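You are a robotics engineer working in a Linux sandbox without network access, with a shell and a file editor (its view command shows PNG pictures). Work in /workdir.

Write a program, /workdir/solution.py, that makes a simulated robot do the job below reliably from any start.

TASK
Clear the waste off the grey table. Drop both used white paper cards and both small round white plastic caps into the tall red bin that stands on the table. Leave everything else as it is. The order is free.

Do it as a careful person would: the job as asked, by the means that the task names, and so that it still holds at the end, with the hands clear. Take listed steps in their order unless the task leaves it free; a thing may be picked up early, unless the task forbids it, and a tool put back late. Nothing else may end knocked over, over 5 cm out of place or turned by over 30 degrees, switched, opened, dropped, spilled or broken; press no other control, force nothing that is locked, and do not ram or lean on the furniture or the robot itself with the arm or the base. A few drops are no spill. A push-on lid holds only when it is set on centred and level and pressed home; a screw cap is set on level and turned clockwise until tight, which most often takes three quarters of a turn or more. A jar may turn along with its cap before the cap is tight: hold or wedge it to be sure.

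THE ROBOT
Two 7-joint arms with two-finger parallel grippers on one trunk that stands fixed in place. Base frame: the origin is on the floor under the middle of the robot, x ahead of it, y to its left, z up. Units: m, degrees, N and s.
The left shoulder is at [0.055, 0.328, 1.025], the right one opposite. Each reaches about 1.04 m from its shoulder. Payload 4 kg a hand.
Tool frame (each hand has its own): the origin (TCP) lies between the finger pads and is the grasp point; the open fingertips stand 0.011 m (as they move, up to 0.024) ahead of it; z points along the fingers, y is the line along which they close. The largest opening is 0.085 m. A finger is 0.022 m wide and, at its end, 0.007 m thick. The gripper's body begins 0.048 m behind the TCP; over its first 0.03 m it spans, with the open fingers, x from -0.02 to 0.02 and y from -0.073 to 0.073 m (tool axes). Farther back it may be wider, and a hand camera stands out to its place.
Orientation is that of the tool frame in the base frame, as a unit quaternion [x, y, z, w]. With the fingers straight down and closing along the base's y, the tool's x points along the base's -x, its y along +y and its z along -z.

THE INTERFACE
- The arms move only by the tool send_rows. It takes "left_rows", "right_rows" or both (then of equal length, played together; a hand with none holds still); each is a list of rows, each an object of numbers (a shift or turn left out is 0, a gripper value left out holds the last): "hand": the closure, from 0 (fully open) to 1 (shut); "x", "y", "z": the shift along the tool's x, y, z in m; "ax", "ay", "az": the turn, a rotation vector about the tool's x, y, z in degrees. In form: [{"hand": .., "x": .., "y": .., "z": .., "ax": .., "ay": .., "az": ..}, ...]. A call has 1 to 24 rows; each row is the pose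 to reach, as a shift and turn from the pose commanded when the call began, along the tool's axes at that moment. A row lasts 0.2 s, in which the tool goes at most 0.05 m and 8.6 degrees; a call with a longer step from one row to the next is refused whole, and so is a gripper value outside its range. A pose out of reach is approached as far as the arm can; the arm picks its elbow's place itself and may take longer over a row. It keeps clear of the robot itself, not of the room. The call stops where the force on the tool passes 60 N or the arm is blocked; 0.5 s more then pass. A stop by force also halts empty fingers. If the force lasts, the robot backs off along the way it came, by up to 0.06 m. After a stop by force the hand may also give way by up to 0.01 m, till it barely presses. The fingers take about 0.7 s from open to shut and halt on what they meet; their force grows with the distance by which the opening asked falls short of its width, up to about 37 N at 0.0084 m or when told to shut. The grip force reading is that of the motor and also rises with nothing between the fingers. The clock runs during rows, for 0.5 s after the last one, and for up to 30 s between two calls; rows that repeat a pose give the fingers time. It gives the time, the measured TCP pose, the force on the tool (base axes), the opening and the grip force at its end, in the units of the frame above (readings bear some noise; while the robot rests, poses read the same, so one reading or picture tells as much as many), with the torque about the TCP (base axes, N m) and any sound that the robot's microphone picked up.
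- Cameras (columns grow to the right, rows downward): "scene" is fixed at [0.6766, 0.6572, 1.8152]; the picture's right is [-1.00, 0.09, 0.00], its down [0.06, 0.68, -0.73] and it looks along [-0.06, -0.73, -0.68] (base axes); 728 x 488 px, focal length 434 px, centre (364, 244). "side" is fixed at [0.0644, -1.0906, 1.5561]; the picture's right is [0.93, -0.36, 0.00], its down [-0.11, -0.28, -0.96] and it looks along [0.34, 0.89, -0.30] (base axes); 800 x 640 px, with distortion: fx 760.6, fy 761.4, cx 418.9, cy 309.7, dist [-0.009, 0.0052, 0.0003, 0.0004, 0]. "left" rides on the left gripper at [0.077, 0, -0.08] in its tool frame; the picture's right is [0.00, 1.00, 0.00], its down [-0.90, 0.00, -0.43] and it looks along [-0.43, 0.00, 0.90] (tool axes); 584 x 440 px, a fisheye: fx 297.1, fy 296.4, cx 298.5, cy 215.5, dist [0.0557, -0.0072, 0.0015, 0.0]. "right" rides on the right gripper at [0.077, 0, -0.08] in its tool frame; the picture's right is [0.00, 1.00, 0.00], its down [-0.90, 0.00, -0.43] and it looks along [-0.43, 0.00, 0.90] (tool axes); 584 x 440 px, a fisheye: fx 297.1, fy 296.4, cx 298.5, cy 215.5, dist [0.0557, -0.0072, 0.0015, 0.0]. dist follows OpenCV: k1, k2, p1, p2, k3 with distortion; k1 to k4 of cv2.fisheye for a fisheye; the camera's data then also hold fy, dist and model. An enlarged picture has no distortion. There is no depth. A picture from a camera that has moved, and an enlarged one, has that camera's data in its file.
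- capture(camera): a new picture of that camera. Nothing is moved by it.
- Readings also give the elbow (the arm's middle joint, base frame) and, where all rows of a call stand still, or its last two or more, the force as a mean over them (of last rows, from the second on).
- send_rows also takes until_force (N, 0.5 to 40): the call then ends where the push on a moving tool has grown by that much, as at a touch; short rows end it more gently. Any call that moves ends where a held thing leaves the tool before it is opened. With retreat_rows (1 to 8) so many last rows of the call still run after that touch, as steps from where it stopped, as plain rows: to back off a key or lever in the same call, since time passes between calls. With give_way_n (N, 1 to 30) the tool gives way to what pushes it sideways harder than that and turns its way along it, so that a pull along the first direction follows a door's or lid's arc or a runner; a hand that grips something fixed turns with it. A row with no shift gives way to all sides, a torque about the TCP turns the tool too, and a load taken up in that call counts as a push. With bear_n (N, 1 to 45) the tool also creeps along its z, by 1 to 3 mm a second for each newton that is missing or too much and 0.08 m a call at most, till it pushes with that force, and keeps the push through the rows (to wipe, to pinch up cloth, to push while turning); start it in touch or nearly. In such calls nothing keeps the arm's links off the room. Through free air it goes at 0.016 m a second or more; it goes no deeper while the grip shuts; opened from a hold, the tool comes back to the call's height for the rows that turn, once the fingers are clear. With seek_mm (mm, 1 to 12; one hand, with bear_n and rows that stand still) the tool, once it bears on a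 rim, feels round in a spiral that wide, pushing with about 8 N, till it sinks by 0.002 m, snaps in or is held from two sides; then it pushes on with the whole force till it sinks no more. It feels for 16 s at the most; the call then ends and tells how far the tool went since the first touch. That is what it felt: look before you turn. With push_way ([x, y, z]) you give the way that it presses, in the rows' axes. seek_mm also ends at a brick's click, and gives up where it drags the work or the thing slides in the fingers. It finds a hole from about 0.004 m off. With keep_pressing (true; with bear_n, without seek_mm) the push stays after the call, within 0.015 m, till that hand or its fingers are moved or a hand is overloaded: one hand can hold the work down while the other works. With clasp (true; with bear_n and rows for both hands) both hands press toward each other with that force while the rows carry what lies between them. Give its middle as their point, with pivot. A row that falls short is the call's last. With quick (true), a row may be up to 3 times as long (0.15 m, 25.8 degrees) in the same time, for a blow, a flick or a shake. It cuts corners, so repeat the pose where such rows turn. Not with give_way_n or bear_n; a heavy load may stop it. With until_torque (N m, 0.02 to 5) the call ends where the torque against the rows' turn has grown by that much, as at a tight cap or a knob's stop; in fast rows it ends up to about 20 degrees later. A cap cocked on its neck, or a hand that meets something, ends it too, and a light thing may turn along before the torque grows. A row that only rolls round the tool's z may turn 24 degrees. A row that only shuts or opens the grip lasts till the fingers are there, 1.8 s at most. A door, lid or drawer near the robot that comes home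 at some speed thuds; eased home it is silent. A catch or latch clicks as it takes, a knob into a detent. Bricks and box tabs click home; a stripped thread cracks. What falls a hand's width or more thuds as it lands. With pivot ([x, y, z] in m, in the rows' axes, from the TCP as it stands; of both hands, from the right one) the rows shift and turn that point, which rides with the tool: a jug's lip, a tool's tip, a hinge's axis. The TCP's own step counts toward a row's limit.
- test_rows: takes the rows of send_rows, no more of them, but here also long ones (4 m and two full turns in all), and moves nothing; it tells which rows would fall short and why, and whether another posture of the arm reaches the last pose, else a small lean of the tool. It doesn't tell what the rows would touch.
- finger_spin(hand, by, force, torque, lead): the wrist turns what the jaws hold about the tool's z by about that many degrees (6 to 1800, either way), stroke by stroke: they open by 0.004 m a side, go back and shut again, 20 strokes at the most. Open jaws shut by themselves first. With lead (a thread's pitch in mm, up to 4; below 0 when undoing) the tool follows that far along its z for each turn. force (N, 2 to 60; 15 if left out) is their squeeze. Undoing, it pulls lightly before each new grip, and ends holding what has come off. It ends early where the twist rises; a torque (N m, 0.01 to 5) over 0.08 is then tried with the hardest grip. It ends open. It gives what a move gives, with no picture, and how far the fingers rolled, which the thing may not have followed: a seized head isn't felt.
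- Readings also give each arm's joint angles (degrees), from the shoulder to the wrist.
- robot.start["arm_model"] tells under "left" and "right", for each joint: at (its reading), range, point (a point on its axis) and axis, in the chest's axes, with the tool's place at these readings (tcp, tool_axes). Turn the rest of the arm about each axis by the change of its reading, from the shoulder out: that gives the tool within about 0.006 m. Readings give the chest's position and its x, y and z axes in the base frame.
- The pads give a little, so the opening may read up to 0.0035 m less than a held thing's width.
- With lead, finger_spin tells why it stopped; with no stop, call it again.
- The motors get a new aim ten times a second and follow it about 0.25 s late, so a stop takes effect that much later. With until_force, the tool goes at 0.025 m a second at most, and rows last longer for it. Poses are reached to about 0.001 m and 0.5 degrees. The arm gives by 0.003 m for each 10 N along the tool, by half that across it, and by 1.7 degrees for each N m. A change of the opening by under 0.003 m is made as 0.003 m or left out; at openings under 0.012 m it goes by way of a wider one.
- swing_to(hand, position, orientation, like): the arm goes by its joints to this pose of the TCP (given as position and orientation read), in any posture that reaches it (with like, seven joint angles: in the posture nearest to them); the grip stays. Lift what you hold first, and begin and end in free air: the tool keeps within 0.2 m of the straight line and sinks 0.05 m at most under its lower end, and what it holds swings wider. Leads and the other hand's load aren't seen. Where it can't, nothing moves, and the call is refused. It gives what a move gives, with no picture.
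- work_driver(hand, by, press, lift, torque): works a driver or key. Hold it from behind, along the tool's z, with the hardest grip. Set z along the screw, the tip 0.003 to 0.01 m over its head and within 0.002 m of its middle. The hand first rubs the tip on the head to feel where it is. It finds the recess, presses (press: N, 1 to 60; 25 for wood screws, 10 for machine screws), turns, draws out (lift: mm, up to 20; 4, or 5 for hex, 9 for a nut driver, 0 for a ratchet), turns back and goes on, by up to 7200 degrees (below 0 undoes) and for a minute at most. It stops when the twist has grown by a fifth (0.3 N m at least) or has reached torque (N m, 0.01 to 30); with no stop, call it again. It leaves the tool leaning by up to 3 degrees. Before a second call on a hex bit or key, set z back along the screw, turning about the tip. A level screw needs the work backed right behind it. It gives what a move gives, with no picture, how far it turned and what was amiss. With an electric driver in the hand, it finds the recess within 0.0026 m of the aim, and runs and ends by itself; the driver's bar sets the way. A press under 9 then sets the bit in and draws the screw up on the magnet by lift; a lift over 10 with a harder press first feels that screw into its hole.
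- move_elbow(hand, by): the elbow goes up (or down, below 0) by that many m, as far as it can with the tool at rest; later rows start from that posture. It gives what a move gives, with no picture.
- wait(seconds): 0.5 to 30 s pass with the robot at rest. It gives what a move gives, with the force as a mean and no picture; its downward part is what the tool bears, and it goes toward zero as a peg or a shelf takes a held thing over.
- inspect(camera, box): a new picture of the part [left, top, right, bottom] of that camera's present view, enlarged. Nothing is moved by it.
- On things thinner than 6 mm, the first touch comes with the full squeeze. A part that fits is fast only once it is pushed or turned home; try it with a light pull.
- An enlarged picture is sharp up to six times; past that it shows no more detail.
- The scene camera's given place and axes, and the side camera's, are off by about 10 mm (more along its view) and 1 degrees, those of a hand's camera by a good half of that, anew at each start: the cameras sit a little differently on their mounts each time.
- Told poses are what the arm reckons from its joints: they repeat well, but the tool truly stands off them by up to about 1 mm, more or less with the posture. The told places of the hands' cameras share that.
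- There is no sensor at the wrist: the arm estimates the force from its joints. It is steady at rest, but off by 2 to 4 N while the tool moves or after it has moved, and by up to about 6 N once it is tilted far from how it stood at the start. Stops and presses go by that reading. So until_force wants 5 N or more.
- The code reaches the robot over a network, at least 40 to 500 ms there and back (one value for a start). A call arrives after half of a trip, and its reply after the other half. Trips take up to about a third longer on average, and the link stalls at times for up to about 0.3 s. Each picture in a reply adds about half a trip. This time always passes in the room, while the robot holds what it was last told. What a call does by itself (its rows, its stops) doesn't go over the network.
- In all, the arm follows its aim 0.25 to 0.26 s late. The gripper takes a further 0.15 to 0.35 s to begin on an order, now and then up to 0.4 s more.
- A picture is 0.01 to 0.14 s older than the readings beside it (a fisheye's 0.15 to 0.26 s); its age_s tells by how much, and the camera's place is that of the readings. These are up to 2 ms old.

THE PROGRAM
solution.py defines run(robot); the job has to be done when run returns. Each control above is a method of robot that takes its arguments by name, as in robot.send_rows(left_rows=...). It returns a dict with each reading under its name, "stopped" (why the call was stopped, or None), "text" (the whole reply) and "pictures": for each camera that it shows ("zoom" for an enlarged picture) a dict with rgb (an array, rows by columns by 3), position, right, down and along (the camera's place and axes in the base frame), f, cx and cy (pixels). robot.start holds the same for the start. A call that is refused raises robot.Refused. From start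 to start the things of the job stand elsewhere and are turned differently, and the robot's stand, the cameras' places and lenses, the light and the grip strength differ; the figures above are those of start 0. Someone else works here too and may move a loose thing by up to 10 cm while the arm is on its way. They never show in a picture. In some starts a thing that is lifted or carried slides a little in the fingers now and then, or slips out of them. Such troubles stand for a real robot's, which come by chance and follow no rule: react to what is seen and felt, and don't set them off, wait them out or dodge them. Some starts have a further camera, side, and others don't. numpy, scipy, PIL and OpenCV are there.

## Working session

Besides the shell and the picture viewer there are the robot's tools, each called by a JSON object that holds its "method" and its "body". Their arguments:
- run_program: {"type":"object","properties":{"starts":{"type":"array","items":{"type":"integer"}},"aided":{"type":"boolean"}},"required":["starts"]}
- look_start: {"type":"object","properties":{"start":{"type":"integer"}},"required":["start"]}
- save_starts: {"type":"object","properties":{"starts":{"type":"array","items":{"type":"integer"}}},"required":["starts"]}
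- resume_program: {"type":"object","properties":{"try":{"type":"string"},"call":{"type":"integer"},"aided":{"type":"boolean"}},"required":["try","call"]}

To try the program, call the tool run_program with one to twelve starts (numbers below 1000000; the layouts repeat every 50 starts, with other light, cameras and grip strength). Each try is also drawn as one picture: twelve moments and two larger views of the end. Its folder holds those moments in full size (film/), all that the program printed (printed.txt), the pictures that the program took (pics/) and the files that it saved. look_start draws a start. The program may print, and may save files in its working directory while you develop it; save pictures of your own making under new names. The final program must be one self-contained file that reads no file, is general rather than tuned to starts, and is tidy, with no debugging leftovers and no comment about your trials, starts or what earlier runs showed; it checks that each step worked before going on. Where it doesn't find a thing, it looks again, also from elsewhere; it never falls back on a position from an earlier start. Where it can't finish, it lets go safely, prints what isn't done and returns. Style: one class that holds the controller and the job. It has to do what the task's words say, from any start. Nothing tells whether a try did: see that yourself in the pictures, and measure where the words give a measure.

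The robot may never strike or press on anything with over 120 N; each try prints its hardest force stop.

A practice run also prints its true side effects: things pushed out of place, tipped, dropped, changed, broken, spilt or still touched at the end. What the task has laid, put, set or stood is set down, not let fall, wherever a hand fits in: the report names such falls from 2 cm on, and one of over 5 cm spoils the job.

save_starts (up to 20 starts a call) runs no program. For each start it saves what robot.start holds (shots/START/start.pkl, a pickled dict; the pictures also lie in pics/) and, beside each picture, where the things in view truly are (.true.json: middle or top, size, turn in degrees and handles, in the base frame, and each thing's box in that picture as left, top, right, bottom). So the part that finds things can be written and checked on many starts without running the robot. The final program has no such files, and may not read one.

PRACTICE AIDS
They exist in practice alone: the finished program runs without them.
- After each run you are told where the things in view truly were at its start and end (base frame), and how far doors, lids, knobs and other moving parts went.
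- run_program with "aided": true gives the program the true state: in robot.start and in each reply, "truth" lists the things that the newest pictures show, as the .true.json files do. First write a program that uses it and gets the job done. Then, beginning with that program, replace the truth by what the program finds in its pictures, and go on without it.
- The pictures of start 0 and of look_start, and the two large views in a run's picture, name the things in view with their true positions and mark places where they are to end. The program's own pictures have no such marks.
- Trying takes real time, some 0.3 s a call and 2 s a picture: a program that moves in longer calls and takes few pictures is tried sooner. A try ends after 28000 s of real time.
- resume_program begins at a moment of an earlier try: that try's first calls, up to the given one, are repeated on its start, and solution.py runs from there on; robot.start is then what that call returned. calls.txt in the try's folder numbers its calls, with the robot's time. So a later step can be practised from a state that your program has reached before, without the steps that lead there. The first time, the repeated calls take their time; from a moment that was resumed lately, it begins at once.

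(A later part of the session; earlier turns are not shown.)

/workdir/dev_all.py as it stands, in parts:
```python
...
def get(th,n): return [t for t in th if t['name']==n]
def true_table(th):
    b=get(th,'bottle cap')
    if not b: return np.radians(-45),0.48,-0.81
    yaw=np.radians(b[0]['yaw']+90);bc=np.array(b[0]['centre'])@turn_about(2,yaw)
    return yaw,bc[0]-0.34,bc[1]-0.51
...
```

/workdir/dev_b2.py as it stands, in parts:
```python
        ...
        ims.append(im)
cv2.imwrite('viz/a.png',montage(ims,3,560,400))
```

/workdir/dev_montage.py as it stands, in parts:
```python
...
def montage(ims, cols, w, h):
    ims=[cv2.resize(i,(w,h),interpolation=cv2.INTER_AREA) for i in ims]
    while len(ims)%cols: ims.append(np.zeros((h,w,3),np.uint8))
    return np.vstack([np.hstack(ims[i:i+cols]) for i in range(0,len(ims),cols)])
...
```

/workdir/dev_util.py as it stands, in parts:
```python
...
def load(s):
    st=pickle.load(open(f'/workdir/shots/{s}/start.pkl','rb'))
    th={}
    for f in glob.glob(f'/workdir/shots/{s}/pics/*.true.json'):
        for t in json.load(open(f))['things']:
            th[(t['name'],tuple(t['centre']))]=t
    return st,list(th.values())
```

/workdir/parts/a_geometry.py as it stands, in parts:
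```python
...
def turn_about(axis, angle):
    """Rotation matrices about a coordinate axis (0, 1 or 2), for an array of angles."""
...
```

```bash
cd /workdir && cat parts/e_seeing.py parts/f_cards.py
```

```text
    # ------------------------------------------------------------------ pictures

    def add_view(self, camera, picture):
        """Keeps a picture, with the mask of what the robot's own arms leave free of it."""
        view = dict(picture, camera=camera, told={k: picture[k] for k in ("position", "right", "down", "along")})
        view["tool"] = self.pose(camera) if camera in self.arms else None
        self.remount(view)
        view["free"] = self.free_mask(view, {h: (self.joints(h), self.reading[h + "_opening"]) for h in self.arms})
        view["log"] = np.log(cv2.GaussianBlur(picture["rgb"].astype(np.float32), (0, 0), 0.7) + 8)
        view["red"] = self.red_mask(view)
        view["outline"] = self.bin_outline(view)
        view["edges"] = self.edge_pixels(view)
        view["white"] = view["log"].min(-1)
        self.views.append(view)
        return view

    def remount(self, view, correction=None):
        """Corrects a hand camera's told place by a shift and a turn in the tool's axes."""
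        if view["tool"] is not None:
            correction = self.mounts[view["camera"]] if correction is None else correction
            axes = view["tool"][1]
            turn = Rotation.from_rotvec(axes @ correction[3:]).as_matrix()
            view.update({k: turn @ unit(view["told"][k]) for k in ("right", "down", "along")},
                        position=view["told"]["position"] + axes @ correction[:3])

    def free_mask(self, view, postures):
        rows, columns = view["rgb"].shape[:2]
        directions = rays(view, np.stack(np.meshgrid(np.arange(2, columns, 4), np.arange(2, rows, 4)), -1))
        free = directions @ view["along"] > np.cos(1.0)
        for hand, (q, opening) in postures.items():
            centres, radii, _ = self.balls(hand, q, opening)
            foot = np.linspace([*self.arms[hand]["points"][0, :2], 0.76], self.arms[hand]["points"][0], 4)
            radii = np.append(radii, [0.05] * 4) + (0.004 if view["tool"] is not None else 0.02)
            free &= unblocked(directions, np.vstack([centres[0], foot]) - view["position"], radii)
        down = np.minimum(directions[..., 2:], -1e-3)
        low = view["position"] + directions * (0.72 - view["position"][2]) / down
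        free &= (np.abs(low[..., 0] - 0.03) > 0.16) | (np.abs(low[..., 1]) > 0.49)
        return cv2.resize(free.astype(np.uint8), (columns, rows), interpolation=cv2.INTER_NEAREST)

    @staticmethod
    def red_mask(view):
        log = view["log"]
        red = (log[..., 0] - np.maximum(log[..., 1], log[..., 2]) > 0.5) & (view["rgb"][..., 0] > 20)
        return cv2.morphologyEx(red.astype(np.uint8), cv2.MORPH_OPEN, np.ones((3, 3), np.uint8))

    @staticmethod
    def edge_pixels(view):
        """Pixels on edges of brightness or tint, however faint, with a one-pixel step along each edge."""
        log = view["log"]
        layers = (cv2.GaussianBlur(log.mean(-1), (0, 0), 0.8), cv2.GaussianBlur(log[..., 1] - log[..., 0], (0, 0), 1.8))
        slopes = np.array([[cv2.Sobel(layer, cv2.CV_32F, 1 - d, d) for d in (0, 1)] for layer in layers])
        size = np.hypot(slopes[:, 0], slopes[:, 1])
        grain = np.median(size.reshape(2, -1), axis=1)[:, None, None, None]
        slopes = slopes / grain
        dx, dy = np.where(size[0] / grain[0, 0] > 0.8 * size[1] / grain[1, 0], slopes[0], slopes[1])
        edges = cv2.Canny(*(np.clip(100 * d, -32000, 32000).astype(np.int16) for d in (dx, dy)), 200, 330,
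                          L2gradient=True)
        kernel = np.ones((7, 7), np.uint8)
        v, u = np.nonzero((edges > 0) & (cv2.erode(view["free"], kernel) > cv2.dilate(view["red"], kernel)))
        xx, xy, yy = (cv2.GaussianBlur(m, (0, 0), 1.5)[v, u] for m in (dx * dx, dx * dy, dy * dy))
        across = 0.5 * np.arctan2(2 * xy, xx - yy)
        return np.column_stack([u, v]).astype(float), np.column_stack([-np.sin(across), np.cos(across)])

    @staticmethod
    def edges_on_level(view, height):
        """A view's edges as if they lay at that height: places, directions and lengths."""
        pixels, steps = view["edges"]
        steep = rays(view, pixels)[:, 2] < -0.25
        places = on_level(view, pixels[steep], height)
        along = on_level(view, pixels[steep] + steps[steep], height) - places
        return places, unit(along), np.linalg.norm(along, axis=1)

    # ------------------------------------------------------------------ the table

    def line_votes(self, views, height, angle, offsets):
        """Length of edge seen along each of the lines that lie at these offsets in the direction of the angle."""
        normal, step, total = heading(angle), offsets[1] - offsets[0], np.zeros(len(offsets))
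        for view in views:
            places, along, lengths = view["on level"]
            fits = np.abs(along @ normal) < 0.12
            votes = np.histogram(places[fits] @ normal, np.append(offsets, offsets[-1] + step) - step / 2,
                                 weights=np.minimum(lengths[fits], 0.003))[0]
            sharp = ndimage.uniform_filter1d(votes, 3) * 3
            ridge = np.maximum(sharp - ndimage.uniform_filter1d(sharp, 21), 0)
            slack = 0.025 if view["tool"] is None else 0.5 * self.aim_doubt[view["camera"]]
            widened = ndimage.maximum_filter1d(ridge, 2 * int(slack / step) + 1)
            total += (0.3 if view["tool"] is None else 1.0) * (widened + ridge) / 2
        return total

    def fit_table(self, views, height):
        """Finds the table's front edge, the longest straight line between the robot and the bin, and its ends."""
        foot = self.bin["foot"]
        for view in views:
            places, along, lengths = self.edges_on_level(view, height)
            near = np.linalg.norm(places - foot, axis=1) < 1.0
            view["on level"] = places[near], along[near], lengths[near]
        toward = np.arctan2(foot[1], foot[0])
        best = (0.0, 0.0, 0.0)
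        for angle in toward + np.radians(np.arange(-40, 40.1, 0.5)):
            offsets = foot @ heading(angle) - np.arange(TABLE_DEPTH - BIN_HALF_FOOT + 0.05, BIN_HALF_FOOT, -0.002)
            votes = self.line_votes(views, height, angle, offsets)
            best = max(best, (votes.max(), angle, offsets[votes.argmax()]))
        length, angle, offset = best
        axes = turn_about(2, angle)
        for view in views:
            inward = view["on level"][0] @ axes[:, 0] - offset
            view["on level"] = [part[(inward > 0) & (inward < TABLE_DEPTH)] for part in view["on level"]]
        offsets = foot @ axes[:, 1] - np.arange(TABLE_LENGTH - 0.1, 0.1, -0.004)
        votes = sum(self.line_votes(views, height, angle + np.pi / 2, offsets + shift) ** 0.5
                    for shift in (0, TABLE_LENGTH))
        ends = offsets[votes.argmax()] + np.array([0, TABLE_LENGTH])
        if votes.max() < 1.0:
            ends = foot @ axes[:, 1] + np.array([-0.52, 0.52]) * TABLE_LENGTH
        self.table = {"axes": axes, "origin": offset * axes[:, 0] + height * UP, "ends": ends}
        self.dbg = votes.max()
        return length

    # ------------------------------------------------------------------ the bin

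    def bin_outline(self, view):
        """Pixels along the border of the big red shape in a view, or None."""
        count, labels, stats, _ = cv2.connectedComponentsWithStats(view["red"])
        areas = stats[1:, cv2.CC_STAT_AREA]
        if count < 2 or areas.max() < 2500:
            return None
        shape = np.isin(labels, 1 + np.flatnonzero(areas > max(1500, 0.1 * areas.max()))).astype(np.uint8)
        border = np.vstack(cv2.findContours(shape, cv2.RETR_EXTERNAL, cv2.CHAIN_APPROX_NONE)[0])[::6, 0]
        inside = cv2.erode(view["free"], np.ones((7, 7), np.uint8), borderValue=0)
        border = border[inside[border[:, 1], border[:, 0]] > 0]
        return border if len(border) > 15 else None

    def bin_misses(self, guess, origins, directions):
        """By how much each sight line passes the bin (x, y, z, yaw) by; below 0 if it cuts through it."""
        turn = turn_about(2, guess[3])
        o, d = (origins - guess[:3]) @ turn, directions @ turn

        def outside(t):
            p = o + t[:, None] * d
            half = BIN_HALF_FOOT + (BIN_HALF_TOP - BIN_HALF_FOOT) * p[:, 2] / BIN_HEIGHT - BIN_CORNER
            a, b = np.abs(p[:, 0]) - half, np.abs(p[:, 1]) - half
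            side = np.hypot(np.maximum(a, 0), np.maximum(b, 0)) + np.minimum(np.maximum(a, b), 0) - BIN_CORNER
            return np.maximum(side, np.maximum(-p[:, 2], p[:, 2] - BIN_HEIGHT))

        near, far = np.zeros(len(o)), np.full(len(o), 3.0)
        for _ in range(20):
            middle = (near + far) / 2
            rising = outside(middle + 1e-4) > outside(middle)
            near, far = np.where(rising, near, middle), np.where(rising, middle, far)
        return outside(near)

    def fit_bin(self, views, guesses, height=None):
        """The bin (x, y, z, yaw) that best fits the red outlines, and the share of them that it explains.

        Each view may be aimed a little differently from how it is told, a fixed camera most of all.
        """
        views = [v for v in views if v["outline"] is not None]
        if not views:
            return None, 0.0
        outlines = [rays(v, v["outline"]) for v in views]
        owner = np.concatenate([np.full(len(o), i) for i, o in enumerate(outlines)])
        directions = np.vstack(outlines)
        origins, right, down = (np.array([v[k] for v in views])[owner] for k in ("position", "right", "down"))
        doubt = np.array([0.02 if v["tool"] is None else self.aim_doubt[v["camera"]] for v in views])
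        weight = np.sqrt(np.minimum(25 / np.bincount(owner), 1))[owner]

        def misses(x):
            aim = (x[4:].reshape(-1, 2) * doubt[:, None])[owner]
            return self.bin_misses(x[:4], origins, directions + aim[:, :1] * right + aim[:, 1:] * down) / 0.005

        def misfit(x, anchor):
            m = misses(x)
            m = np.where(m < 0, -np.sqrt(np.log1p(m ** 2)), np.sqrt(2 * np.sqrt(1 + m ** 2) - 2))
            level = (x[2] - anchor[2]) / 0.2 if height is None else (x[2] - height) / 0.0005
            return np.concatenate([m * weight, x[4:], (x[[0, 1, 3]] - anchor[[0, 1, 3]]) / [0.2, 0.2, 1], [level]])

        fits = [optimize.least_squares(misfit, np.append(g, np.zeros(2 * len(views))), args=(np.array(g),),
                                       x_scale="jac", max_nfev=25) for g in guesses]
        best = min(fits, key=lambda fit: fit.cost).x
        return best[:4], np.mean(np.abs(misses(best)) < 1.5)

    def find_bin(self, views):
        """A first fit of the bin, from where the sight lines to the red shapes come together."""
        guesses = []
        for view in views:
            if view["outline"] is not None and view["tool"] is None:
                outline = rays(view, view["outline"])
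                middle = unit(outline.mean(0))
                width = np.arccos(np.clip(outline @ middle, -1, 1)).mean()
                foot = view["position"] + middle * 0.21 / np.tan(width) - UP * 0.55 * BIN_HEIGHT
                guesses += [[*foot, yaw] for yaw in (0.0, 0.52, 1.05)]
        return self.fit_bin(views, guesses) if guesses else (None, 0.0)

    # ------------------------------------------------------------------ finding the cards

    def past_bin(self, eyes, points):
        """Which sight lines from the eyes to the points pass the bin by."""
        turn = turn_about(2, self.bin["yaw"])
        a, b = (eyes - self.bin["foot"]) @ turn, (points - self.bin["foot"]) @ turn
        slope = (BIN_HALF_TOP - BIN_HALF_FOOT) / BIN_HEIGHT
        faces = np.array([(1, 0, -slope), (-1, 0, -slope), (0, 1, -slope), (0, -1, -slope), (0, 0, 1)]).T
        limits = [BIN_HALF_FOOT + 0.003] * 4 + [BIN_HEIGHT + 0.003]
        a, b = a @ faces - limits, b @ faces - limits
        crossing = a / np.where(np.abs(a - b) < 1e-9, 1e-9, a - b)
        enter, leave = np.where(a > 0, crossing, 0).max(-1), np.where(b > 0, crossing, 1).min(-1)
        return ((a > 0) & (b > 0)).any(-1) | (enter > leave)

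    def look_at(self, view, layer, points):
        """A layer of the view at base-frame points, and whether the robot and the bin leave them in sight."""
        pixels, inside = project(view, points)
        clear = inside & (sample(view["free"], pixels) > 0) & self.past_bin(view["position"], points)
        return sample(view[layer], pixels), clear

    def table_grid(self, step, height=0.0, rim=0.0):
        right, left = self.table["ends"]
        u, v = np.arange(-rim, TABLE_DEPTH + rim, step), np.arange(right - rim, left + rim, step)
        return self.from_table(np.stack(np.broadcast_arrays(u[:, None], v, height), -1))

    def find_cards(self, view):
        """The cards in a view: bright rectangles of a card's size on the table's level."""
        step, pad = 0.003, 28
        grid = self.table_grid(step, CARD_THICKNESS, 0.1)
        white, clear = self.look_at(view, "white", grid)
        sight = grid - view["position"]
        clear &= sight[..., 2] < -0.25 * np.linalg.norm(sight, axis=-1)
        white = cv2.blur(cv2.morphologyEx(white, cv2.MORPH_CLOSE, np.ones((4, 4), np.uint8)), (2, 2))
        white = np.pad(np.where(clear, white, np.nan), pad, constant_values=np.nan)
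        rows, columns = clear.shape
        border, normals = card_border(4, 2)
        yaws = np.radians(np.arange(0, 180, 6))
        scores = np.zeros((len(yaws), rows, columns), np.float32)
        for score, yaw in zip(scores, yaws):
            inner, outer = (np.round((border + s * normals) @ turn_about(2, yaw).T / step).astype(int) + pad
                            for s in (-0.008, 0.008))
            for (i, j, _), (k, m, _) in zip(inner, outer):
                contrast = white[i:i + rows, j:j + columns] - white[k:k + rows, m:m + columns]
                score += np.nan_to_num(np.clip(contrast / 0.12 - 1, -1, 1), copy=False)
        best, cards = cv2.blur(scores.max(0), (3, 3)), []
        for _ in range(5):
            i, j = np.unravel_index(best.argmax(), best.shape)
            if best[i, j] < 4:
                break
            cv2.circle(best, (int(j), int(i)), 10, 0, -1)
            around = scores[:, max(i - 1, 0):i + 2, max(j - 1, 0):j + 2].mean((1, 2))
            yaw = yaws[ndimage.uniform_filter1d(around, 3, mode="wrap").argmax()] + self.table_yaw()
            card = self.fit_card(view, grid[i, j], yaw)
            if card and all(np.linalg.norm(card["at"] - other["at"]) > 0.015 for other in cards):
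                cards.append(card)
        return cards

    def fit_card(self, view, centre, yaw):
        """Fits a card's outline to the edges near a guess; None unless they bear it out."""
        border, normals = card_border(14, 8)
        half = (border * normals).sum(1)
        scale, height = 1.0, centre[2]
        for reach in (0.012, 0.007, 0.005):
            turn = turn_about(2, yaw)
            places, outward = centre + scale * border @ turn.T, normals @ turn.T
            pixel = np.linalg.norm(on_level(view, project(view, places)[0] + 0.5, height) - places, axis=1).mean() * 1.4
            steps = np.linspace(1, -1, 49) * max(reach, 3.5 * pixel)
            white, clear = self.look_at(view, "white", places[:, None] + steps[:, None] * outward[:, None])
            rising = np.maximum.accumulate(np.exp(white), axis=1)
            ground, paper = rising[:, 4], rising[:, -1]
            good = clear.all(1) & (paper > 1.12 * ground)
            if good.sum() < 16:
                return None
            level = np.clip((rising - ground[:, None]) / np.maximum(paper - ground, 1)[:, None], 0, 1)
            offset = steps[-1] + np.clip((level - 0.5) * 4 + 0.5, 0, 1)[:, 1:].sum(1) * (steps[0] - steps[1])
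            edge = places + offset[:, None] * outward
            system = np.column_stack([outward[:, :2], np.cross(places - centre, outward)[:, 2], half])
            prior = np.diag([0.01, 0.01, 0.002, 0.02 if self.height_doubt > 0.004 else 0.2])
            weight = good.astype(float)
            for _ in range(5):
                change = np.linalg.lstsq(np.vstack([system * weight[:, None], prior]),
                                         np.append(offset * weight, [0, 0, 0, (1 - scale) * prior[3, 3]]), rcond=None)[0]
                miss = offset - system @ change
                weight = good / np.sqrt(1 + (miss / (0.0005 + 0.4 * pixel)) ** 2)
            centre, yaw, scale = centre + [*change[:2], 0], yaw + change[2], scale + change[3]
        fits = good & (np.abs(miss) < 0.0008 + 0.6 * pixel)
        x, y = product(np.linspace(-0.85, 0.85, 12) * CARD_HALF[0], np.linspace(-0.85, 0.85, 8) * CARD_HALF[1])
        face, seen = self.look_at(view, "white", centre + np.column_stack([x, y, 0 * x]) @ turn_about(2, yaw).T)
        blank = face[seen] > np.log(np.median(paper[good] + ground[good]) / 2)
        sides = [fits[normals @ n > 0.5].sum() for n in ((1, 0, 0), (-1, 0, 0), (0, 1, 0), (0, -1, 0))]
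        if (fits.sum() < max(18, 0.62 * clear.all(1).sum()) or abs(scale - 1) > 0.03 + 4 * self.height_doubt
                or max(sides[:2]) < 4 or max(sides[2:]) < 5 or seen.sum() < 20 or blank.mean() < 0.7):
            return None
        return {"at": centre, "yaw": yaw, "view": view, "pixels": project(view, edge[fits])[0],
                "normals": normals[fits], "pixel": pixel, "share": fits.mean(), "dbg": (scale, blank.mean(), fits.sum() / clear.all(1).sum(), np.median(paper[good] / ground[good]))}

    def calibrate(self, sightings):
        """Fits the hand cameras' mounts and the table's height to the card edges seen from several places."""
        for tolerance in (0.03, 0.004):
            cards, owner = [], []
            for seen in sightings:
                same = [i for i, c in enumerate(cards) if np.linalg.norm(c[:2] - seen["at"][:2]) < tolerance
                        and abs(wrap(c[2] - seen["yaw"], np.pi)) < 0.02 + 4 * tolerance]
                if not same:
                    cards.append(np.array([*seen["at"][:2], seen["yaw"]]))
                owner.append(same[0] if same else len(cards) - 1)
            index = np.concatenate([np.full(len(s["pixels"]), i) for i, s in enumerate(sightings)])
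            told = [dict(s["view"], **s["view"]["told"]) for s in sightings]
            directions = np.vstack([rays(view, s["pixels"]) for view, s in zip(told, sightings)])
            normals = np.vstack([s["normals"] * np.sign(np.cos(s["yaw"] - cards[i][2])) for s, i in zip(sightings, owner)])
            eyes, tools, left, pixel, owner = (np.array(values)[index] for values in (
                [v["position"] for v in told], [v["tool"][1] for v in told], [v["camera"] == "left" for v in told],
                [s["pixel"] for s in sightings], owner))
            spread = np.array(2 * (3 * [0.005] + 3 * [0.009]) + [0.05, 0.5])
            anchor = np.append(np.zeros(12), [self.table["origin"][2], 0])

            def misfit(x):
                mount = np.einsum("nij,nkj->nki", tools, np.where(left[:, None], x[:6], x[6:12]).reshape(-1, 2, 3))
                eye, d = eyes + mount[:, 0], directions + np.cross(mount[:, 1], directions)
                card = x[14:].reshape(-1, 3)[owner]
                offset = (eye + d * ((x[12] + CARD_THICKNESS - eye[:, 2]) / d[:, 2])[:, None])[:, :2] - card[:, :2]
                outward = np.einsum("nij,nj->ni", turn_about(2, card[:, 2]), normals)[:, :2]
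                miss = (offset * outward).sum(1) - np.abs(normals[:, :2]) @ CARD_HALF - x[13] * pixel
                miss /= 0.0006 + 0.3 * pixel
                return np.append(0.35 * np.sign(miss) * np.sqrt(np.log1p(miss ** 2 / 4) * 4), (x[:14] - anchor) / spread)

            start = np.concatenate([self.mounts["left"], self.mounts["right"], anchor[12:], np.ravel(cards)])
            fit = optimize.least_squares(misfit, start, x_scale="jac", max_nfev=40)
            doubt = np.sqrt(np.diag(np.linalg.inv(fit.jac.T @ fit.jac + np.eye(len(start)))))
            self.mounts = {"left": fit.x[:6], "right": fit.x[6:12]}
            self.aim_doubt = {hand: 0.003 + 2 * doubt[i:i + 2].max() for hand, i in (("left", 0), ("right", 6))}
            self.table["origin"][2] = self.bin["foot"][2] = fit.x[12]
            self.height_doubt = doubt[12]
            self.dbg2 = (len(cards), fit.x[13], np.sqrt(np.mean(fit.fun[:-14] ** 2)) / 0.35)
            for view in self.views:
                self.remount(view)
            for seen in sightings:
                self.place_card(seen)

    def place_card(self, seen):
        """Works a sighting's place out anew from its edge pixels."""
        edge = on_level(seen["view"], seen["pixels"], self.table["origin"][2] + CARD_THICKNESS)
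        seen["at"] = np.array([*seen["at"][:2], edge[0, 2]])
        for _ in range(2):
            outward = seen["normals"] @ turn_about(2, seen["yaw"]).T
            offset = ((edge - seen["at"]) * outward).sum(1) - np.abs(seen["normals"][:, :2]) @ CARD_HALF
            system = np.column_stack([outward[:, :2], np.cross(edge - seen["at"], outward)[:, 2]])
            change = np.linalg.lstsq(system, offset, rcond=None)[0]
            seen["at"], seen["yaw"] = seen["at"] + [*change[:2], 0], seen["yaw"] + change[2]

    def table_yaw(self):
        return np.arctan2(self.table["axes"][1, 0], self.table["axes"][0, 0])
```

```bash
cd /workdir && cat parts/h_survey.py dev_all.py dev_wrap.py exp1.py exp3.py dev_montage.py dev_util.py dev_f.py build.sh; nproc; free -g
```

```text
    # ------------------------------------------------------------------ surveying

    def look(self, hand):
        self.call("wait", seconds=0.5)
        return self.add_view(hand, self.call("capture", camera=hand)["pictures"][hand])

    def camera_on_tool(self, hand):
        """A hand's camera as a picture's data in the tool's frame."""
        view = next(v for v in self.views if v["camera"] == hand)
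        position, axes = view["tool"]
        return dict(view, position=(view["position"] - position) @ axes,
                    **{k: view[k] @ axes for k in ("right", "down", "along")})

    def sight(self, hand, positions, frames, points):
        """How well a hand's camera, with the fingers shut, sees the points from each tool pose: 0 to 1."""
        camera, fingers = self.camera_on_tool(hand), np.array(HAND_BALLS + finger_balls(0.0))
        local = (points - positions[:, None]) @ frames
        eyes = (positions + frames @ camera["position"])[:, None]
        directions = unit(local - camera["position"])
        seen = project(camera, local)[1] & (directions @ camera["along"] > np.cos(0.9)) & self.past_bin(eyes, points)
        seen &= unblocked(directions, fingers[:, :3] - camera["position"], fingers[:, 3] + 0.006)
        line = eyes - points
        for centre, radius, _, height in self.cones:
            if height > 0.1:
                for share in (0.2, 0.5, 0.8):
                    passing = points + line * (share * height / line[..., 2:])
                    seen &= np.linalg.norm(passing[..., :2] - centre[:2], axis=-1) > radius + 0.005
        span = np.linalg.norm(line, axis=-1)
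        return seen * np.clip((0.85 - span ** 2 / line[..., 2]) / 0.35, 0, 1)

    def viewpoints(self, hand, count=2500):
        """Postures from which the hand's camera looks down on the table, with their tool poses."""
        right, left = self.table["ends"]
        draw = self.random.uniform
        eyes = self.from_table(draw((-0.12, right + 0.1, 0.3), (0.45, left - 0.05, 0.5), (count, 3)))
        lean, way = draw(0, 0.75, (count, 1)), heading(draw(-np.pi, np.pi, count))
        frames = tool_frame(way * np.sin(lean) - UP * np.cos(lean), heading(draw(-np.pi, np.pi, count)))
        positions = eyes - frames @ self.camera_on_tool(hand)["position"]
        q, index = self.postures(hand, positions, frames, 8)
        order = np.argsort(np.linalg.norm((q - self.joints(hand)) * JOINT_WEIGHTS, axis=1))
        order = order[self.limit_room(hand, q[order]) > 0.15]
        order = order[np.unique(index[order], return_index=True)[1]]
        order = order[(self.clearances(hand, q[order], 0.0) > TRAVEL_GAPS + [0, 0, 0.02, 0.02]).all(1)][:500]
        return q[order], positions[index[order]], frames[index[order]]

    def next_view(self, hand, points, weights, earlier):
        """Goes where the camera adds most to the earlier views of the points, and looks; None if nowhere does."""
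        q, positions, frames = self.viewpoints(hand)
        if not len(q):
            return None
        gain = self.sight(hand, positions, frames, points) * weights
        for view in earlier:
            had = self.sight(view["camera"], view["tool"][0][None], view["tool"][1][None], points)
            had *= self.look_at(view, "white", points)[1]
            alike = 0.5 + 0.5 * frames[:, :, 0] @ view["tool"][1][:, 0]
            gain *= 1 - had * (0.45 + 0.35 * alike[:, None])
        gain = gain.sum(1) / weights.sum()
        worth = gain / (1 + 0.2 * np.linalg.norm((q - self.joints(hand)) * JOINT_WEIGHTS, axis=1))
        for i in np.argsort(-worth)[:6]:
            if gain[i] > 0.03 and self.travel(hand, q[i]):
                print("   view gain", gain[i].round(3), self.on_table(positions[i]).round(2))
                return self.look(hand)
        return None

    def update_room(self):
        """Refits the cameras' mounts, the table and the bin to all the views so far."""
        close = [v for v in self.views if v["tool"] is not None]
        for view in close:
            if "cards" not in view:
                view["cards"] = self.find_cards(view)
        sightings = [card for view in close for card in view["cards"] if card["share"] > 0.7]
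        if sightings:
            self.calibrate(sightings)
        height = self.table["origin"][2]
        fit, _ = self.fit_bin(self.views, [[*self.bin["foot"], self.bin["yaw"]]], height if sightings else None)
        self.bin = {"foot": fit[:3], "yaw": fit[3]}
        self.fit_table(self.views, fit[2])

    def first_look(self):
        for camera, picture in self.robot.start["pictures"].items():
            self.add_view(camera, picture)
        fit, share = self.find_bin(self.views)
        self.bin = {"foot": fit[:3], "yaw": fit[3]}
        self.fit_table(self.views, fit[2])
        self.update_room()

    def rest(self, hand):
        """Draws an arm back beside the robot, out of the other one's way."""
        side = np.sign(self.arms[hand]["points"][0, 1])
        x, y, z, turn = product((0.05, 0.15), (0.55, 0.65), (1.15, 1.25), np.radians([0, 90, 180, 270]))
        positions, frames = np.column_stack([x, side * y, z]), tool_frame(-UP, heading(turn))
        ways = self.rank(hand, positions[:, None], frames[:, None], self.reading[hand + "_opening"],
                         TRAVEL_GAPS, np.zeros(len(x)))
        return any(self.travel(hand, q) for _, _, q in ways[:4])
from dev_montage import *
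import types,time,glob
np.set_printoptions(precision=4,suppress=True,linewidth=170)
exec(''.join(open(f).read() for f in sorted(glob.glob('/workdir/parts/*.py'))))
def begin(s,cams=None):
    st,th=load(s);T=TableClearer(types.SimpleNamespace(start=st))
    for c,p in st['pictures'].items():
        if cams is None or c in cams: T.add_view(c,p)
    return T,th
def get(th,n): return [t for t in th if t['name']==n]
def true_table(th):
    b=get(th,'bottle cap')
    if not b: return np.radians(-45),0.48,-0.81
    yaw=np.radians(b[0]['yaw']+90);bc=np.array(b[0]['centre'])@turn_about(2,yaw)
    return yaw,bc[0]-0.34,bc[1]-0.51
def replay(folder,upto=None):
    """controller with all views of a recorded run"""
    st,calls=pickle.load(open(folder+'/calls.pkl','rb'))
    T=TableClearer(types.SimpleNamespace(start=st))
    th={}
    for t in st.get('truth',[]): th[(t['name'],tuple(t['centre']))]=t
    T.first_look()
    for n,kw,r in calls[:upto]:
        if isinstance(r,str): continue
        T.reading.update(r)
        if n=='capture':
            T.add_view(kw['camera'],r['pictures'][kw['camera']])
            for t in r.get('truth',[]): th[(t['name'],tuple(t['centre']))]=t
    return T,list(th.values())
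def shot(v,gain=True):
    im=v['rgb'][:,:,::-1].astype(float)
    if gain: im=im*min(2.0,120/np.median(im))
    return np.ascontiguousarray(np.clip(im,0,255).astype(np.uint8))

# ---- development wrapper: logs calls, keeps pictures
import pickle as _pk, time as _time
class _Log:
    def __init__(s,robot):
        s.r=robot; s.start=robot.start; s.Refused=robot.Refused; s.calls=[]
    def __getattr__(s,name):
        def f(**kw):
            try: rep=getattr(s.r,name)(**kw)
            except s.Refused as e:
                print('  [%s] REFUSED %s'%(name,str(e)[:300])); s.calls.append((name,kw,'refused:'+str(e))); raise
            s.calls.append((name,kw,rep))
            h=kw.get('hand') or ('left' if 'left_rows' in kw else 'right')
            if h+'_position' in rep and VERBOSE or rep.get('stopped'):
                ex=''
                if name=='swing_to': ex=' dq=%.1f'%np.abs(np.array(kw['like'])-rep[h+'_joint angles']).max()
                known=('time','left','right','chest','stopped','text','pictures','truth')
                print('  [%d %s %s] t=%.1f p=%s F=%s op=%.4f g=%.0f q=%s%s stop=%s %s'%(len(s.calls),name,h[0],rep['time'],rep[h+'_position'],rep[h+'_contact_force'],rep[h+'_opening'],rep[h+'_grip_force'],np.round(rep[h+'_joint angles']).astype(int).tolist(),ex,rep['stopped'],{k:v for k,v in rep.items() if not k.startswith(known)} or ''))
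            return rep
        return f
    def save(s): _pk.dump((s.start,s.calls),open('calls.pkl','wb'))
VERBOSE=True
def true_world(T,th):
    g=lambda n:[t for t in th if t['name']==n]
    b=g('bottle cap')[0];yaw=np.radians(b['yaw']+90);A=turn_about(2,yaw);bc=np.array(b['centre'])@A
    T.table={'axes':A,'origin':A@np.array([bc[0]-0.34,0,0.84]),'ends':(bc[1]-0.51,bc[1]+0.69),'depth':0.6}
    bn=g('scrap bin')[0];T.bin={'foot':np.array(bn['centre'][:2]+[0.84]),'yaw':np.radians(bn['yaw'])}
    T.cones=[(b['centre'],0.035,0.035,0.19)]+[(t['centre'],0.05,0.06,0.145) for t in g('measuring jug')]+[(t['centre'],0.035,0.02,0.08) for t in g('rubber stamp')]
def run(robot):
    robot=_Log(robot)
    try: exp(robot)
    finally: robot.save()
def exp(robot):
    T=TableClearer(robot); th=robot.start['truth']; true_world(T,th); h='right'
    def cards():
        r=T.call('capture',camera='right'); r2=T.call('capture',camera='scene')
        c={tuple(t['centre']):t for t in r['truth']+r2['truth'] if t['name']=='route card'}
        print([(t['centre'],t['yaw'],t['tilt'],t['size']) for t in c.values()]); return list(c.values())
    def go(ranked):
        for c,i,q in ranked[:6]:
            t=_time.time()
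            if T.travel(h,q): print('went',c,i,_time.time()-t); return i
        raise RuntimeError('no way')
    card=min([t for t in th if t['name']=='route card'],key=lambda t:T.on_table(np.array(t['centre']))[1])
    c=np.array(card['centre']); c[2]=0.8415; yaw=np.radians(card['yaw']); A=T.table['axes']; ty=np.arctan2(A[1,0],A[0,0])
    beta=wrap(yaw-ty,np.pi); turn=-beta; v=max(T.on_table(c)[1],-0.05)
    goal=T.from_table([0.018,v,0.0015]); op=0.04
    T.set_opening(h,op)
    tilt,side=product(np.radians([0,10,20]),(1,-1))
    P=[];F=[]
    for tl,sd in zip(tilt,side):
        ps=[];fs=[]
        for s in np.linspace(0,1,5):
            long=heading(ty+beta+s*turn); z=-UP*np.cos(tl)+long*np.sin(tl)
            f=tool_frame(z,long*sd); p=c+s*(goal-c)+0.01*long-z*finger_reach(op)+UP*0.011*np.sin(tl)
            if s==0: ps.append(p+0.06*UP);fs.append(f)
            ps.append(p);fs.append(f)
        P.append(ps);F.append(fs)
    P=np.array(P);F=np.array(F)
    i=go(T.rank(h,P,F,op,np.array([0.005,-0.005,0.012,0.02]),tilt*2))
    print('tilt',tilt[i],'expected touch',P[i,1]); cards()
    T.glide(h,P[i,1]+0.008*UP,F[i,1]); print(T.glide(h,P[i,1]-0.008*UP,speed=0.01,until_force=5))
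    print(T.reading['text'])
    p=T.pose(h)[0]; g=P[i,-1].copy(); g[2]=p[2]
    T.glide(h,g,F[i,-1],speed=0.04,bear_n=6,push_way=(-UP@F[i,1]).tolist()); print(T.reading['text']); cards()
    T.glide(h,T.pose(h)[0]+0.07*UP); cs=cards()
    card=min(cs,key=lambda t:np.linalg.norm(np.array(t['centre'])-goal)); v=T.on_table(np.array(card['centre']))[1]
    phi,side=product(np.radians(np.arange(-60,61,10)),(1,-1))
    z=heading(phi)@A.T; F=tool_frame(z,np.cross(UP,z)*side[:,None])
    P=np.array([T.from_table([-0.008-0.011*abs(np.sin(a)),v+0.012*np.sin(a),0.003]) for a in phi])-0.024*z
    out=-A[:,0]
    P=np.stack([P+0.035*out+0.07*UP,P+0.035*out,P],1);F=np.repeat(F[:,None],3,1)
    T.set_opening(h,0.035)
    i=go(T.rank(h,P,F,0.035,np.array([0.008,0.003,0.015,0.02]),np.abs(phi)*0.3,24)); print('phi',np.degrees(phi[i]),side[i]); cards()
    T.glide(h,P[i,1],F[i,1]); cards(); T.glide(h,P[i,2],F[i,2],speed=0.05); cards()
    T.set_opening(h,0); cards()
    T.glide(h,P[i,2]+0.1*UP); cards()
    az,pitch,roll=product(np.radians([-20,0,20]),np.radians([10,25,40]),np.radians([0,90,180,270]))
    b=T.bin['foot']+UP*(BIN_HEIGHT+0.04); d=b-T.arms[h]['points'][1]
    z=heading(np.arctan2(d[1],d[0])+az)*np.cos(pitch)[:,None]-UP*np.sin(pitch)[:,None]
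    F=tool_frame(z,UP)@turn_about(2,roll); P=b-0.05*z
    T.cones.append((T.bin['foot'],0.1,0.1,0.1))
    rk=T.rank(h,P[:,None],F[:,None],0.0,np.array([0.02,0.02,0.015,0.02]),-pitch)
    old=TRAVEL_GAPS.copy(); TRAVEL_GAPS[2]=0.13
    i=go(rk); print(np.degrees([az[i],pitch[i],roll[i]])); cards()
    T.set_opening(h,0.085); T.call('wait',seconds=1); print(T.reading['text'][-300:]); cards()
def run(robot):
    robot=_Log(robot)
    global VERBOSE; VERBOSE=False
    try: exp(robot)
    finally: robot.save()
def exp(robot):
    T=TableClearer(robot); T.first_look(); h='right'
    T.set_opening(h,0); print('rest',T.rest('left'))
    for k in range(8):
        pts=T.table_grid(0.03).reshape(-1,3); pts=pts[T.bin_distance(pts+0.01*UP)>0.01]
        d=np.linalg.norm((pts-T.bin['foot'])[:,:2],axis=1); w=np.clip((0.75-d)/0.3,0.1,1)
        if T.next_view(h,pts,w,[v for v in T.views if v['tool'] is not None]) is None: break
        T.update_room()
    print('z',T.table['origin'][2].round(4),T.height_doubt.round(4),T.mounts['right'].round(4),T.aim_doubt['right'].round(4),T.bin['foot'].round(3),np.round(T.table['ends'],3),T.dbg2)
import sys, cv2, numpy as np
from dev_util import *
def montage(ims, cols, w, h):
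    ims=[cv2.resize(i,(w,h),interpolation=cv2.INTER_AREA) for i in ims]
    while len(ims)%cols: ims.append(np.zeros((h,w,3),np.uint8))
    return np.vstack([np.hstack(ims[i:i+cols]) for i in range(0,len(ims),cols)])
if __name__=='__main__':
  for cam in ['scene','right','left']:
    for a in (0,15):
        ims=[]
        for s in range(a,a+15):
            st,th=load(s)
            im=np.ascontiguousarray(st['pictures'][cam]['rgb'][:,:,::-1])
            cv2.putText(im,str(s),(10,40),0,1.2,(0,255,255),2)
            ims.append(im)
        cv2.imwrite(f'viz/m_{cam}_{a}.png',montage(ims,4,500,360))
import pickle, json, glob, numpy as np
def load(s):
    st=pickle.load(open(f'/workdir/shots/{s}/start.pkl','rb'))
    th={}
    for f in glob.glob(f'/workdir/shots/{s}/pics/*.true.json'):
        for t in json.load(open(f))['things']:
            th[(t['name'],tuple(t['centre']))]=t
    return st,list(th.values())
from dev_montage import *
import types,time
exec(open('parts/a_geometry.py').read()+open('parts/b_kinematics.py').read()+open('parts/c_planning.py').read())
def world(s):
    st,th=load(s);T=TableClearer(types.SimpleNamespace(start=st))
    g=lambda n:[t for t in th if t['name']==n]
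    b=g('bottle cap')[0];yaw=np.radians(b['yaw']+90);A=turn_about(2,yaw);bc=np.array(b['centre'])@A
    T.table={'axes':A,'origin':A@np.array([bc[0]-0.34,0,0.84]),'ends':(bc[1]-0.51,bc[1]+0.69),'depth':0.6}
    bn=g('scrap bin')[0];T.bin={'foot':np.array(bn['centre'][:2]+[0.84]),'yaw':np.radians(bn['yaw'])}
    T.cones=[(b['centre'],0.035,0.035,0.19)]
    return T,th
if __name__=='__main__':
  for s in (0,1,4):
    T,th=world(s)
    print('start',s,[T.on_table(np.array(t['centre']))[:2].round(2) for t in th if t['name']=='route card'])
    for hand in ('right','left'):
      other='left' if hand=='right' else 'right'
      keep=T.reading[other+'_joint angles']
      T.reading[other+'_joint angles']=[-100 if other=='right' else -100,20,0,60,0,90,0]
      for pitch in (0,10,20):
        print(hand,'pitch',pitch)
        row=[]
        for v in np.arange(-0.4,0.41,0.1):
            phi,side=product(np.radians(np.arange(-85,86,10)),(1,-1))
            z=(heading(phi)*np.cos(np.radians(pitch))-UP*np.sin(np.radians(pitch)))@T.table['axes'].T
            F=tool_frame(z,np.cross(UP,z)*side[:,None])
            P=T.from_table([-0.022,v,0.001])-0.01*z
            q,i=T.postures(hand,P,F,36)
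            c=T.clearances(hand,q,0.035) if len(q) else np.zeros((0,4))
            ok=(c[:,0]>0.008)&(c[:,2]>0.02)&(c[:,3]>0.02)&(T.limit_room(hand,q)>0.12)
            ph=sorted(set(np.degrees(phi[i[ok]]).round().astype(int).tolist()))
            row.append('%.1f:%s'%(v,'%d..%d(%d)'%(ph[0],ph[-1],len(ph)) if ph else '-'))
        print('   ',' '.join(row))
      T.reading[other+'_joint angles']=keep
#!/bin/bash
# build.sh [exp file]: development build
cd /workdir; cat parts/*.py dev_wrap.py ${1:-dev_run.py} > solution.py; python3 -c "import ast;ast.parse(open('/workdir/solution.py').read())"
2
               total        used        free      shared  buff/cache   available
Mem:               3           0           3           0           0           3
Swap:              0           0           0
```

View /workdir/start0/pics/000_scene.png

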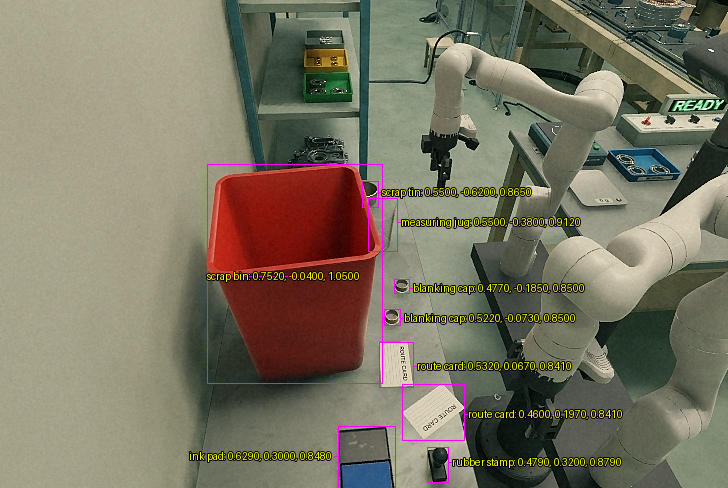

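```bash
cd /workdir && cat > dev_map.py <<'E'
from dev_all import *
ims=[]
for s in range(30):
    st,th=load(s)
    yaw,e,r=true_table(th); e+=0.01; r+=0.01
    A=turn_about(2,yaw)
    S=400; im=np.full((330,500,3),255,np.uint8)
    def px(p):
        q=np.array([p[0],p[1],0])@A; return (int((r+1.2-q[1]+0.02)*S),int((0.62-(q[0]-e))*S))
    cv2.rectangle(im,(8,8),(8+480,8+240),(200,200,200),-1)
    for t in th:
        c=np.array(t['centre']);n=t['name']
        col={'route card':(255,0,0),'blanking cap':(0,150,0),'scrap bin':(0,0,255)}.get(n,(60,60,60))
        if n in('blanking cap','measuring jug','scrap tin') or 'bottle' in n: cv2.circle(im,px(c),int(t['size'][0]/2*S),col,2)
        else:
            R=turn_about(2,np.radians(t['yaw']))
            pts=np.array([px(c+R@(np.array([a,b,0])*np.array(t['size'])/2)) for a,b in((1,1),(1,-1),(-1,-1),(-1,1))])
            cv2.polylines(im,[pts],True,col,2)
        if n not in('route card','blanking cap','scrap bin'): cv2.putText(im,n.split()[-1][:4],px(c),0,0.4,(0,0,0),1)
    for y in(0.328,-0.328): cv2.circle(im,px([0.055,y]),8,(255,0,255),-1)
    cv2.putText(im,'%d %d'%(s,round(np.degrees(yaw))),(10,320),0,0.8,(0,0,0),2)
    ims.append(im)
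cv2.imwrite('viz/a.png',montage(ims,5,400,264))
st,th=load(1)
for t in th: print(t)
E
python3 dev_map.py
```

```text
{'name': 'blanking cap', 'centre': [0.545, -0.151, 0.85], 'size': [0.044, 0.043, 0.02], 'yaw': 119.0, 'tilt': 0, 'foot_top_z': [0.84, 0.86], 'box': [25, 242, 48, 268]}
{'name': 'scrap bin', 'centre': [0.761, 0.007, 1.05], 'size': [0.3, 0.3, 0.42], 'yaw': -92.0, 'tilt': 0, 'foot_top_z': [0.84, 1.26], 'box': [-57, 268, 235, 561]}
{'name': 'blanking cap', 'centre': [0.854, -0.23, 0.85], 'size': [0.044, 0.043, 0.02], 'yaw': -24.0, 'tilt': 0, 'foot_top_z': [0.84, 0.86]}
{'name': 'route card', 'centre': [0.496, 0.156, 0.841], 'size': [0.127, 0.076, 0.002], 'yaw': 2.0, 'tilt': 0, 'foot_top_z': [0.84, 0.842], 'box': [141, 194, 204, 272]}
{'name': 'route card', 'centre': [0.531, -0.01, 0.841], 'size': [0.127, 0.076, 0.002], 'yaw': -86.0, 'tilt': 0, 'foot_top_z': [0.84, 0.842], 'box': [57, 228, 127, 274]}
{'name': 'measuring jug', 'centre': [0.6, -0.38, 0.912], 'size': [0.173, 0.12, 0.145], 'yaw': 20.0, 'tilt': 0, 'foot_top_z': [0.84, 0.985], 'handles': [[0.676, -0.353, 0.92]], 'box': [-59, 240, 8, 346]}
{'name': 'rubber stamp', 'centre': [0.561, 0.32, 0.879], 'size': [0.062, 0.032, 0.078], 'yaw': -90.0, 'tilt': 0, 'foot_top_z': [0.84, 0.918], 'handles': [[0.561, 0.32, 0.901]], 'box': [262, 267, 304, 312]}
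{'name': 'bottle cap', 'centre': [0.77, -0.25, 1.023], 'size': [0.034, 0.034, 0.016], 'yaw': -90.0, 'tilt': 0, 'foot_top_z': [1.015, 1.031]}
{'name': 'ink pad', 'centre': [0.711, 0.3, 0.848], 'size': [0.11, 0.144, 0.016], 'yaw': -180.0, 'tilt': 0, 'foot_top_z': [0.84, 0.856], 'box': [230, 316, 315, 363]}
```

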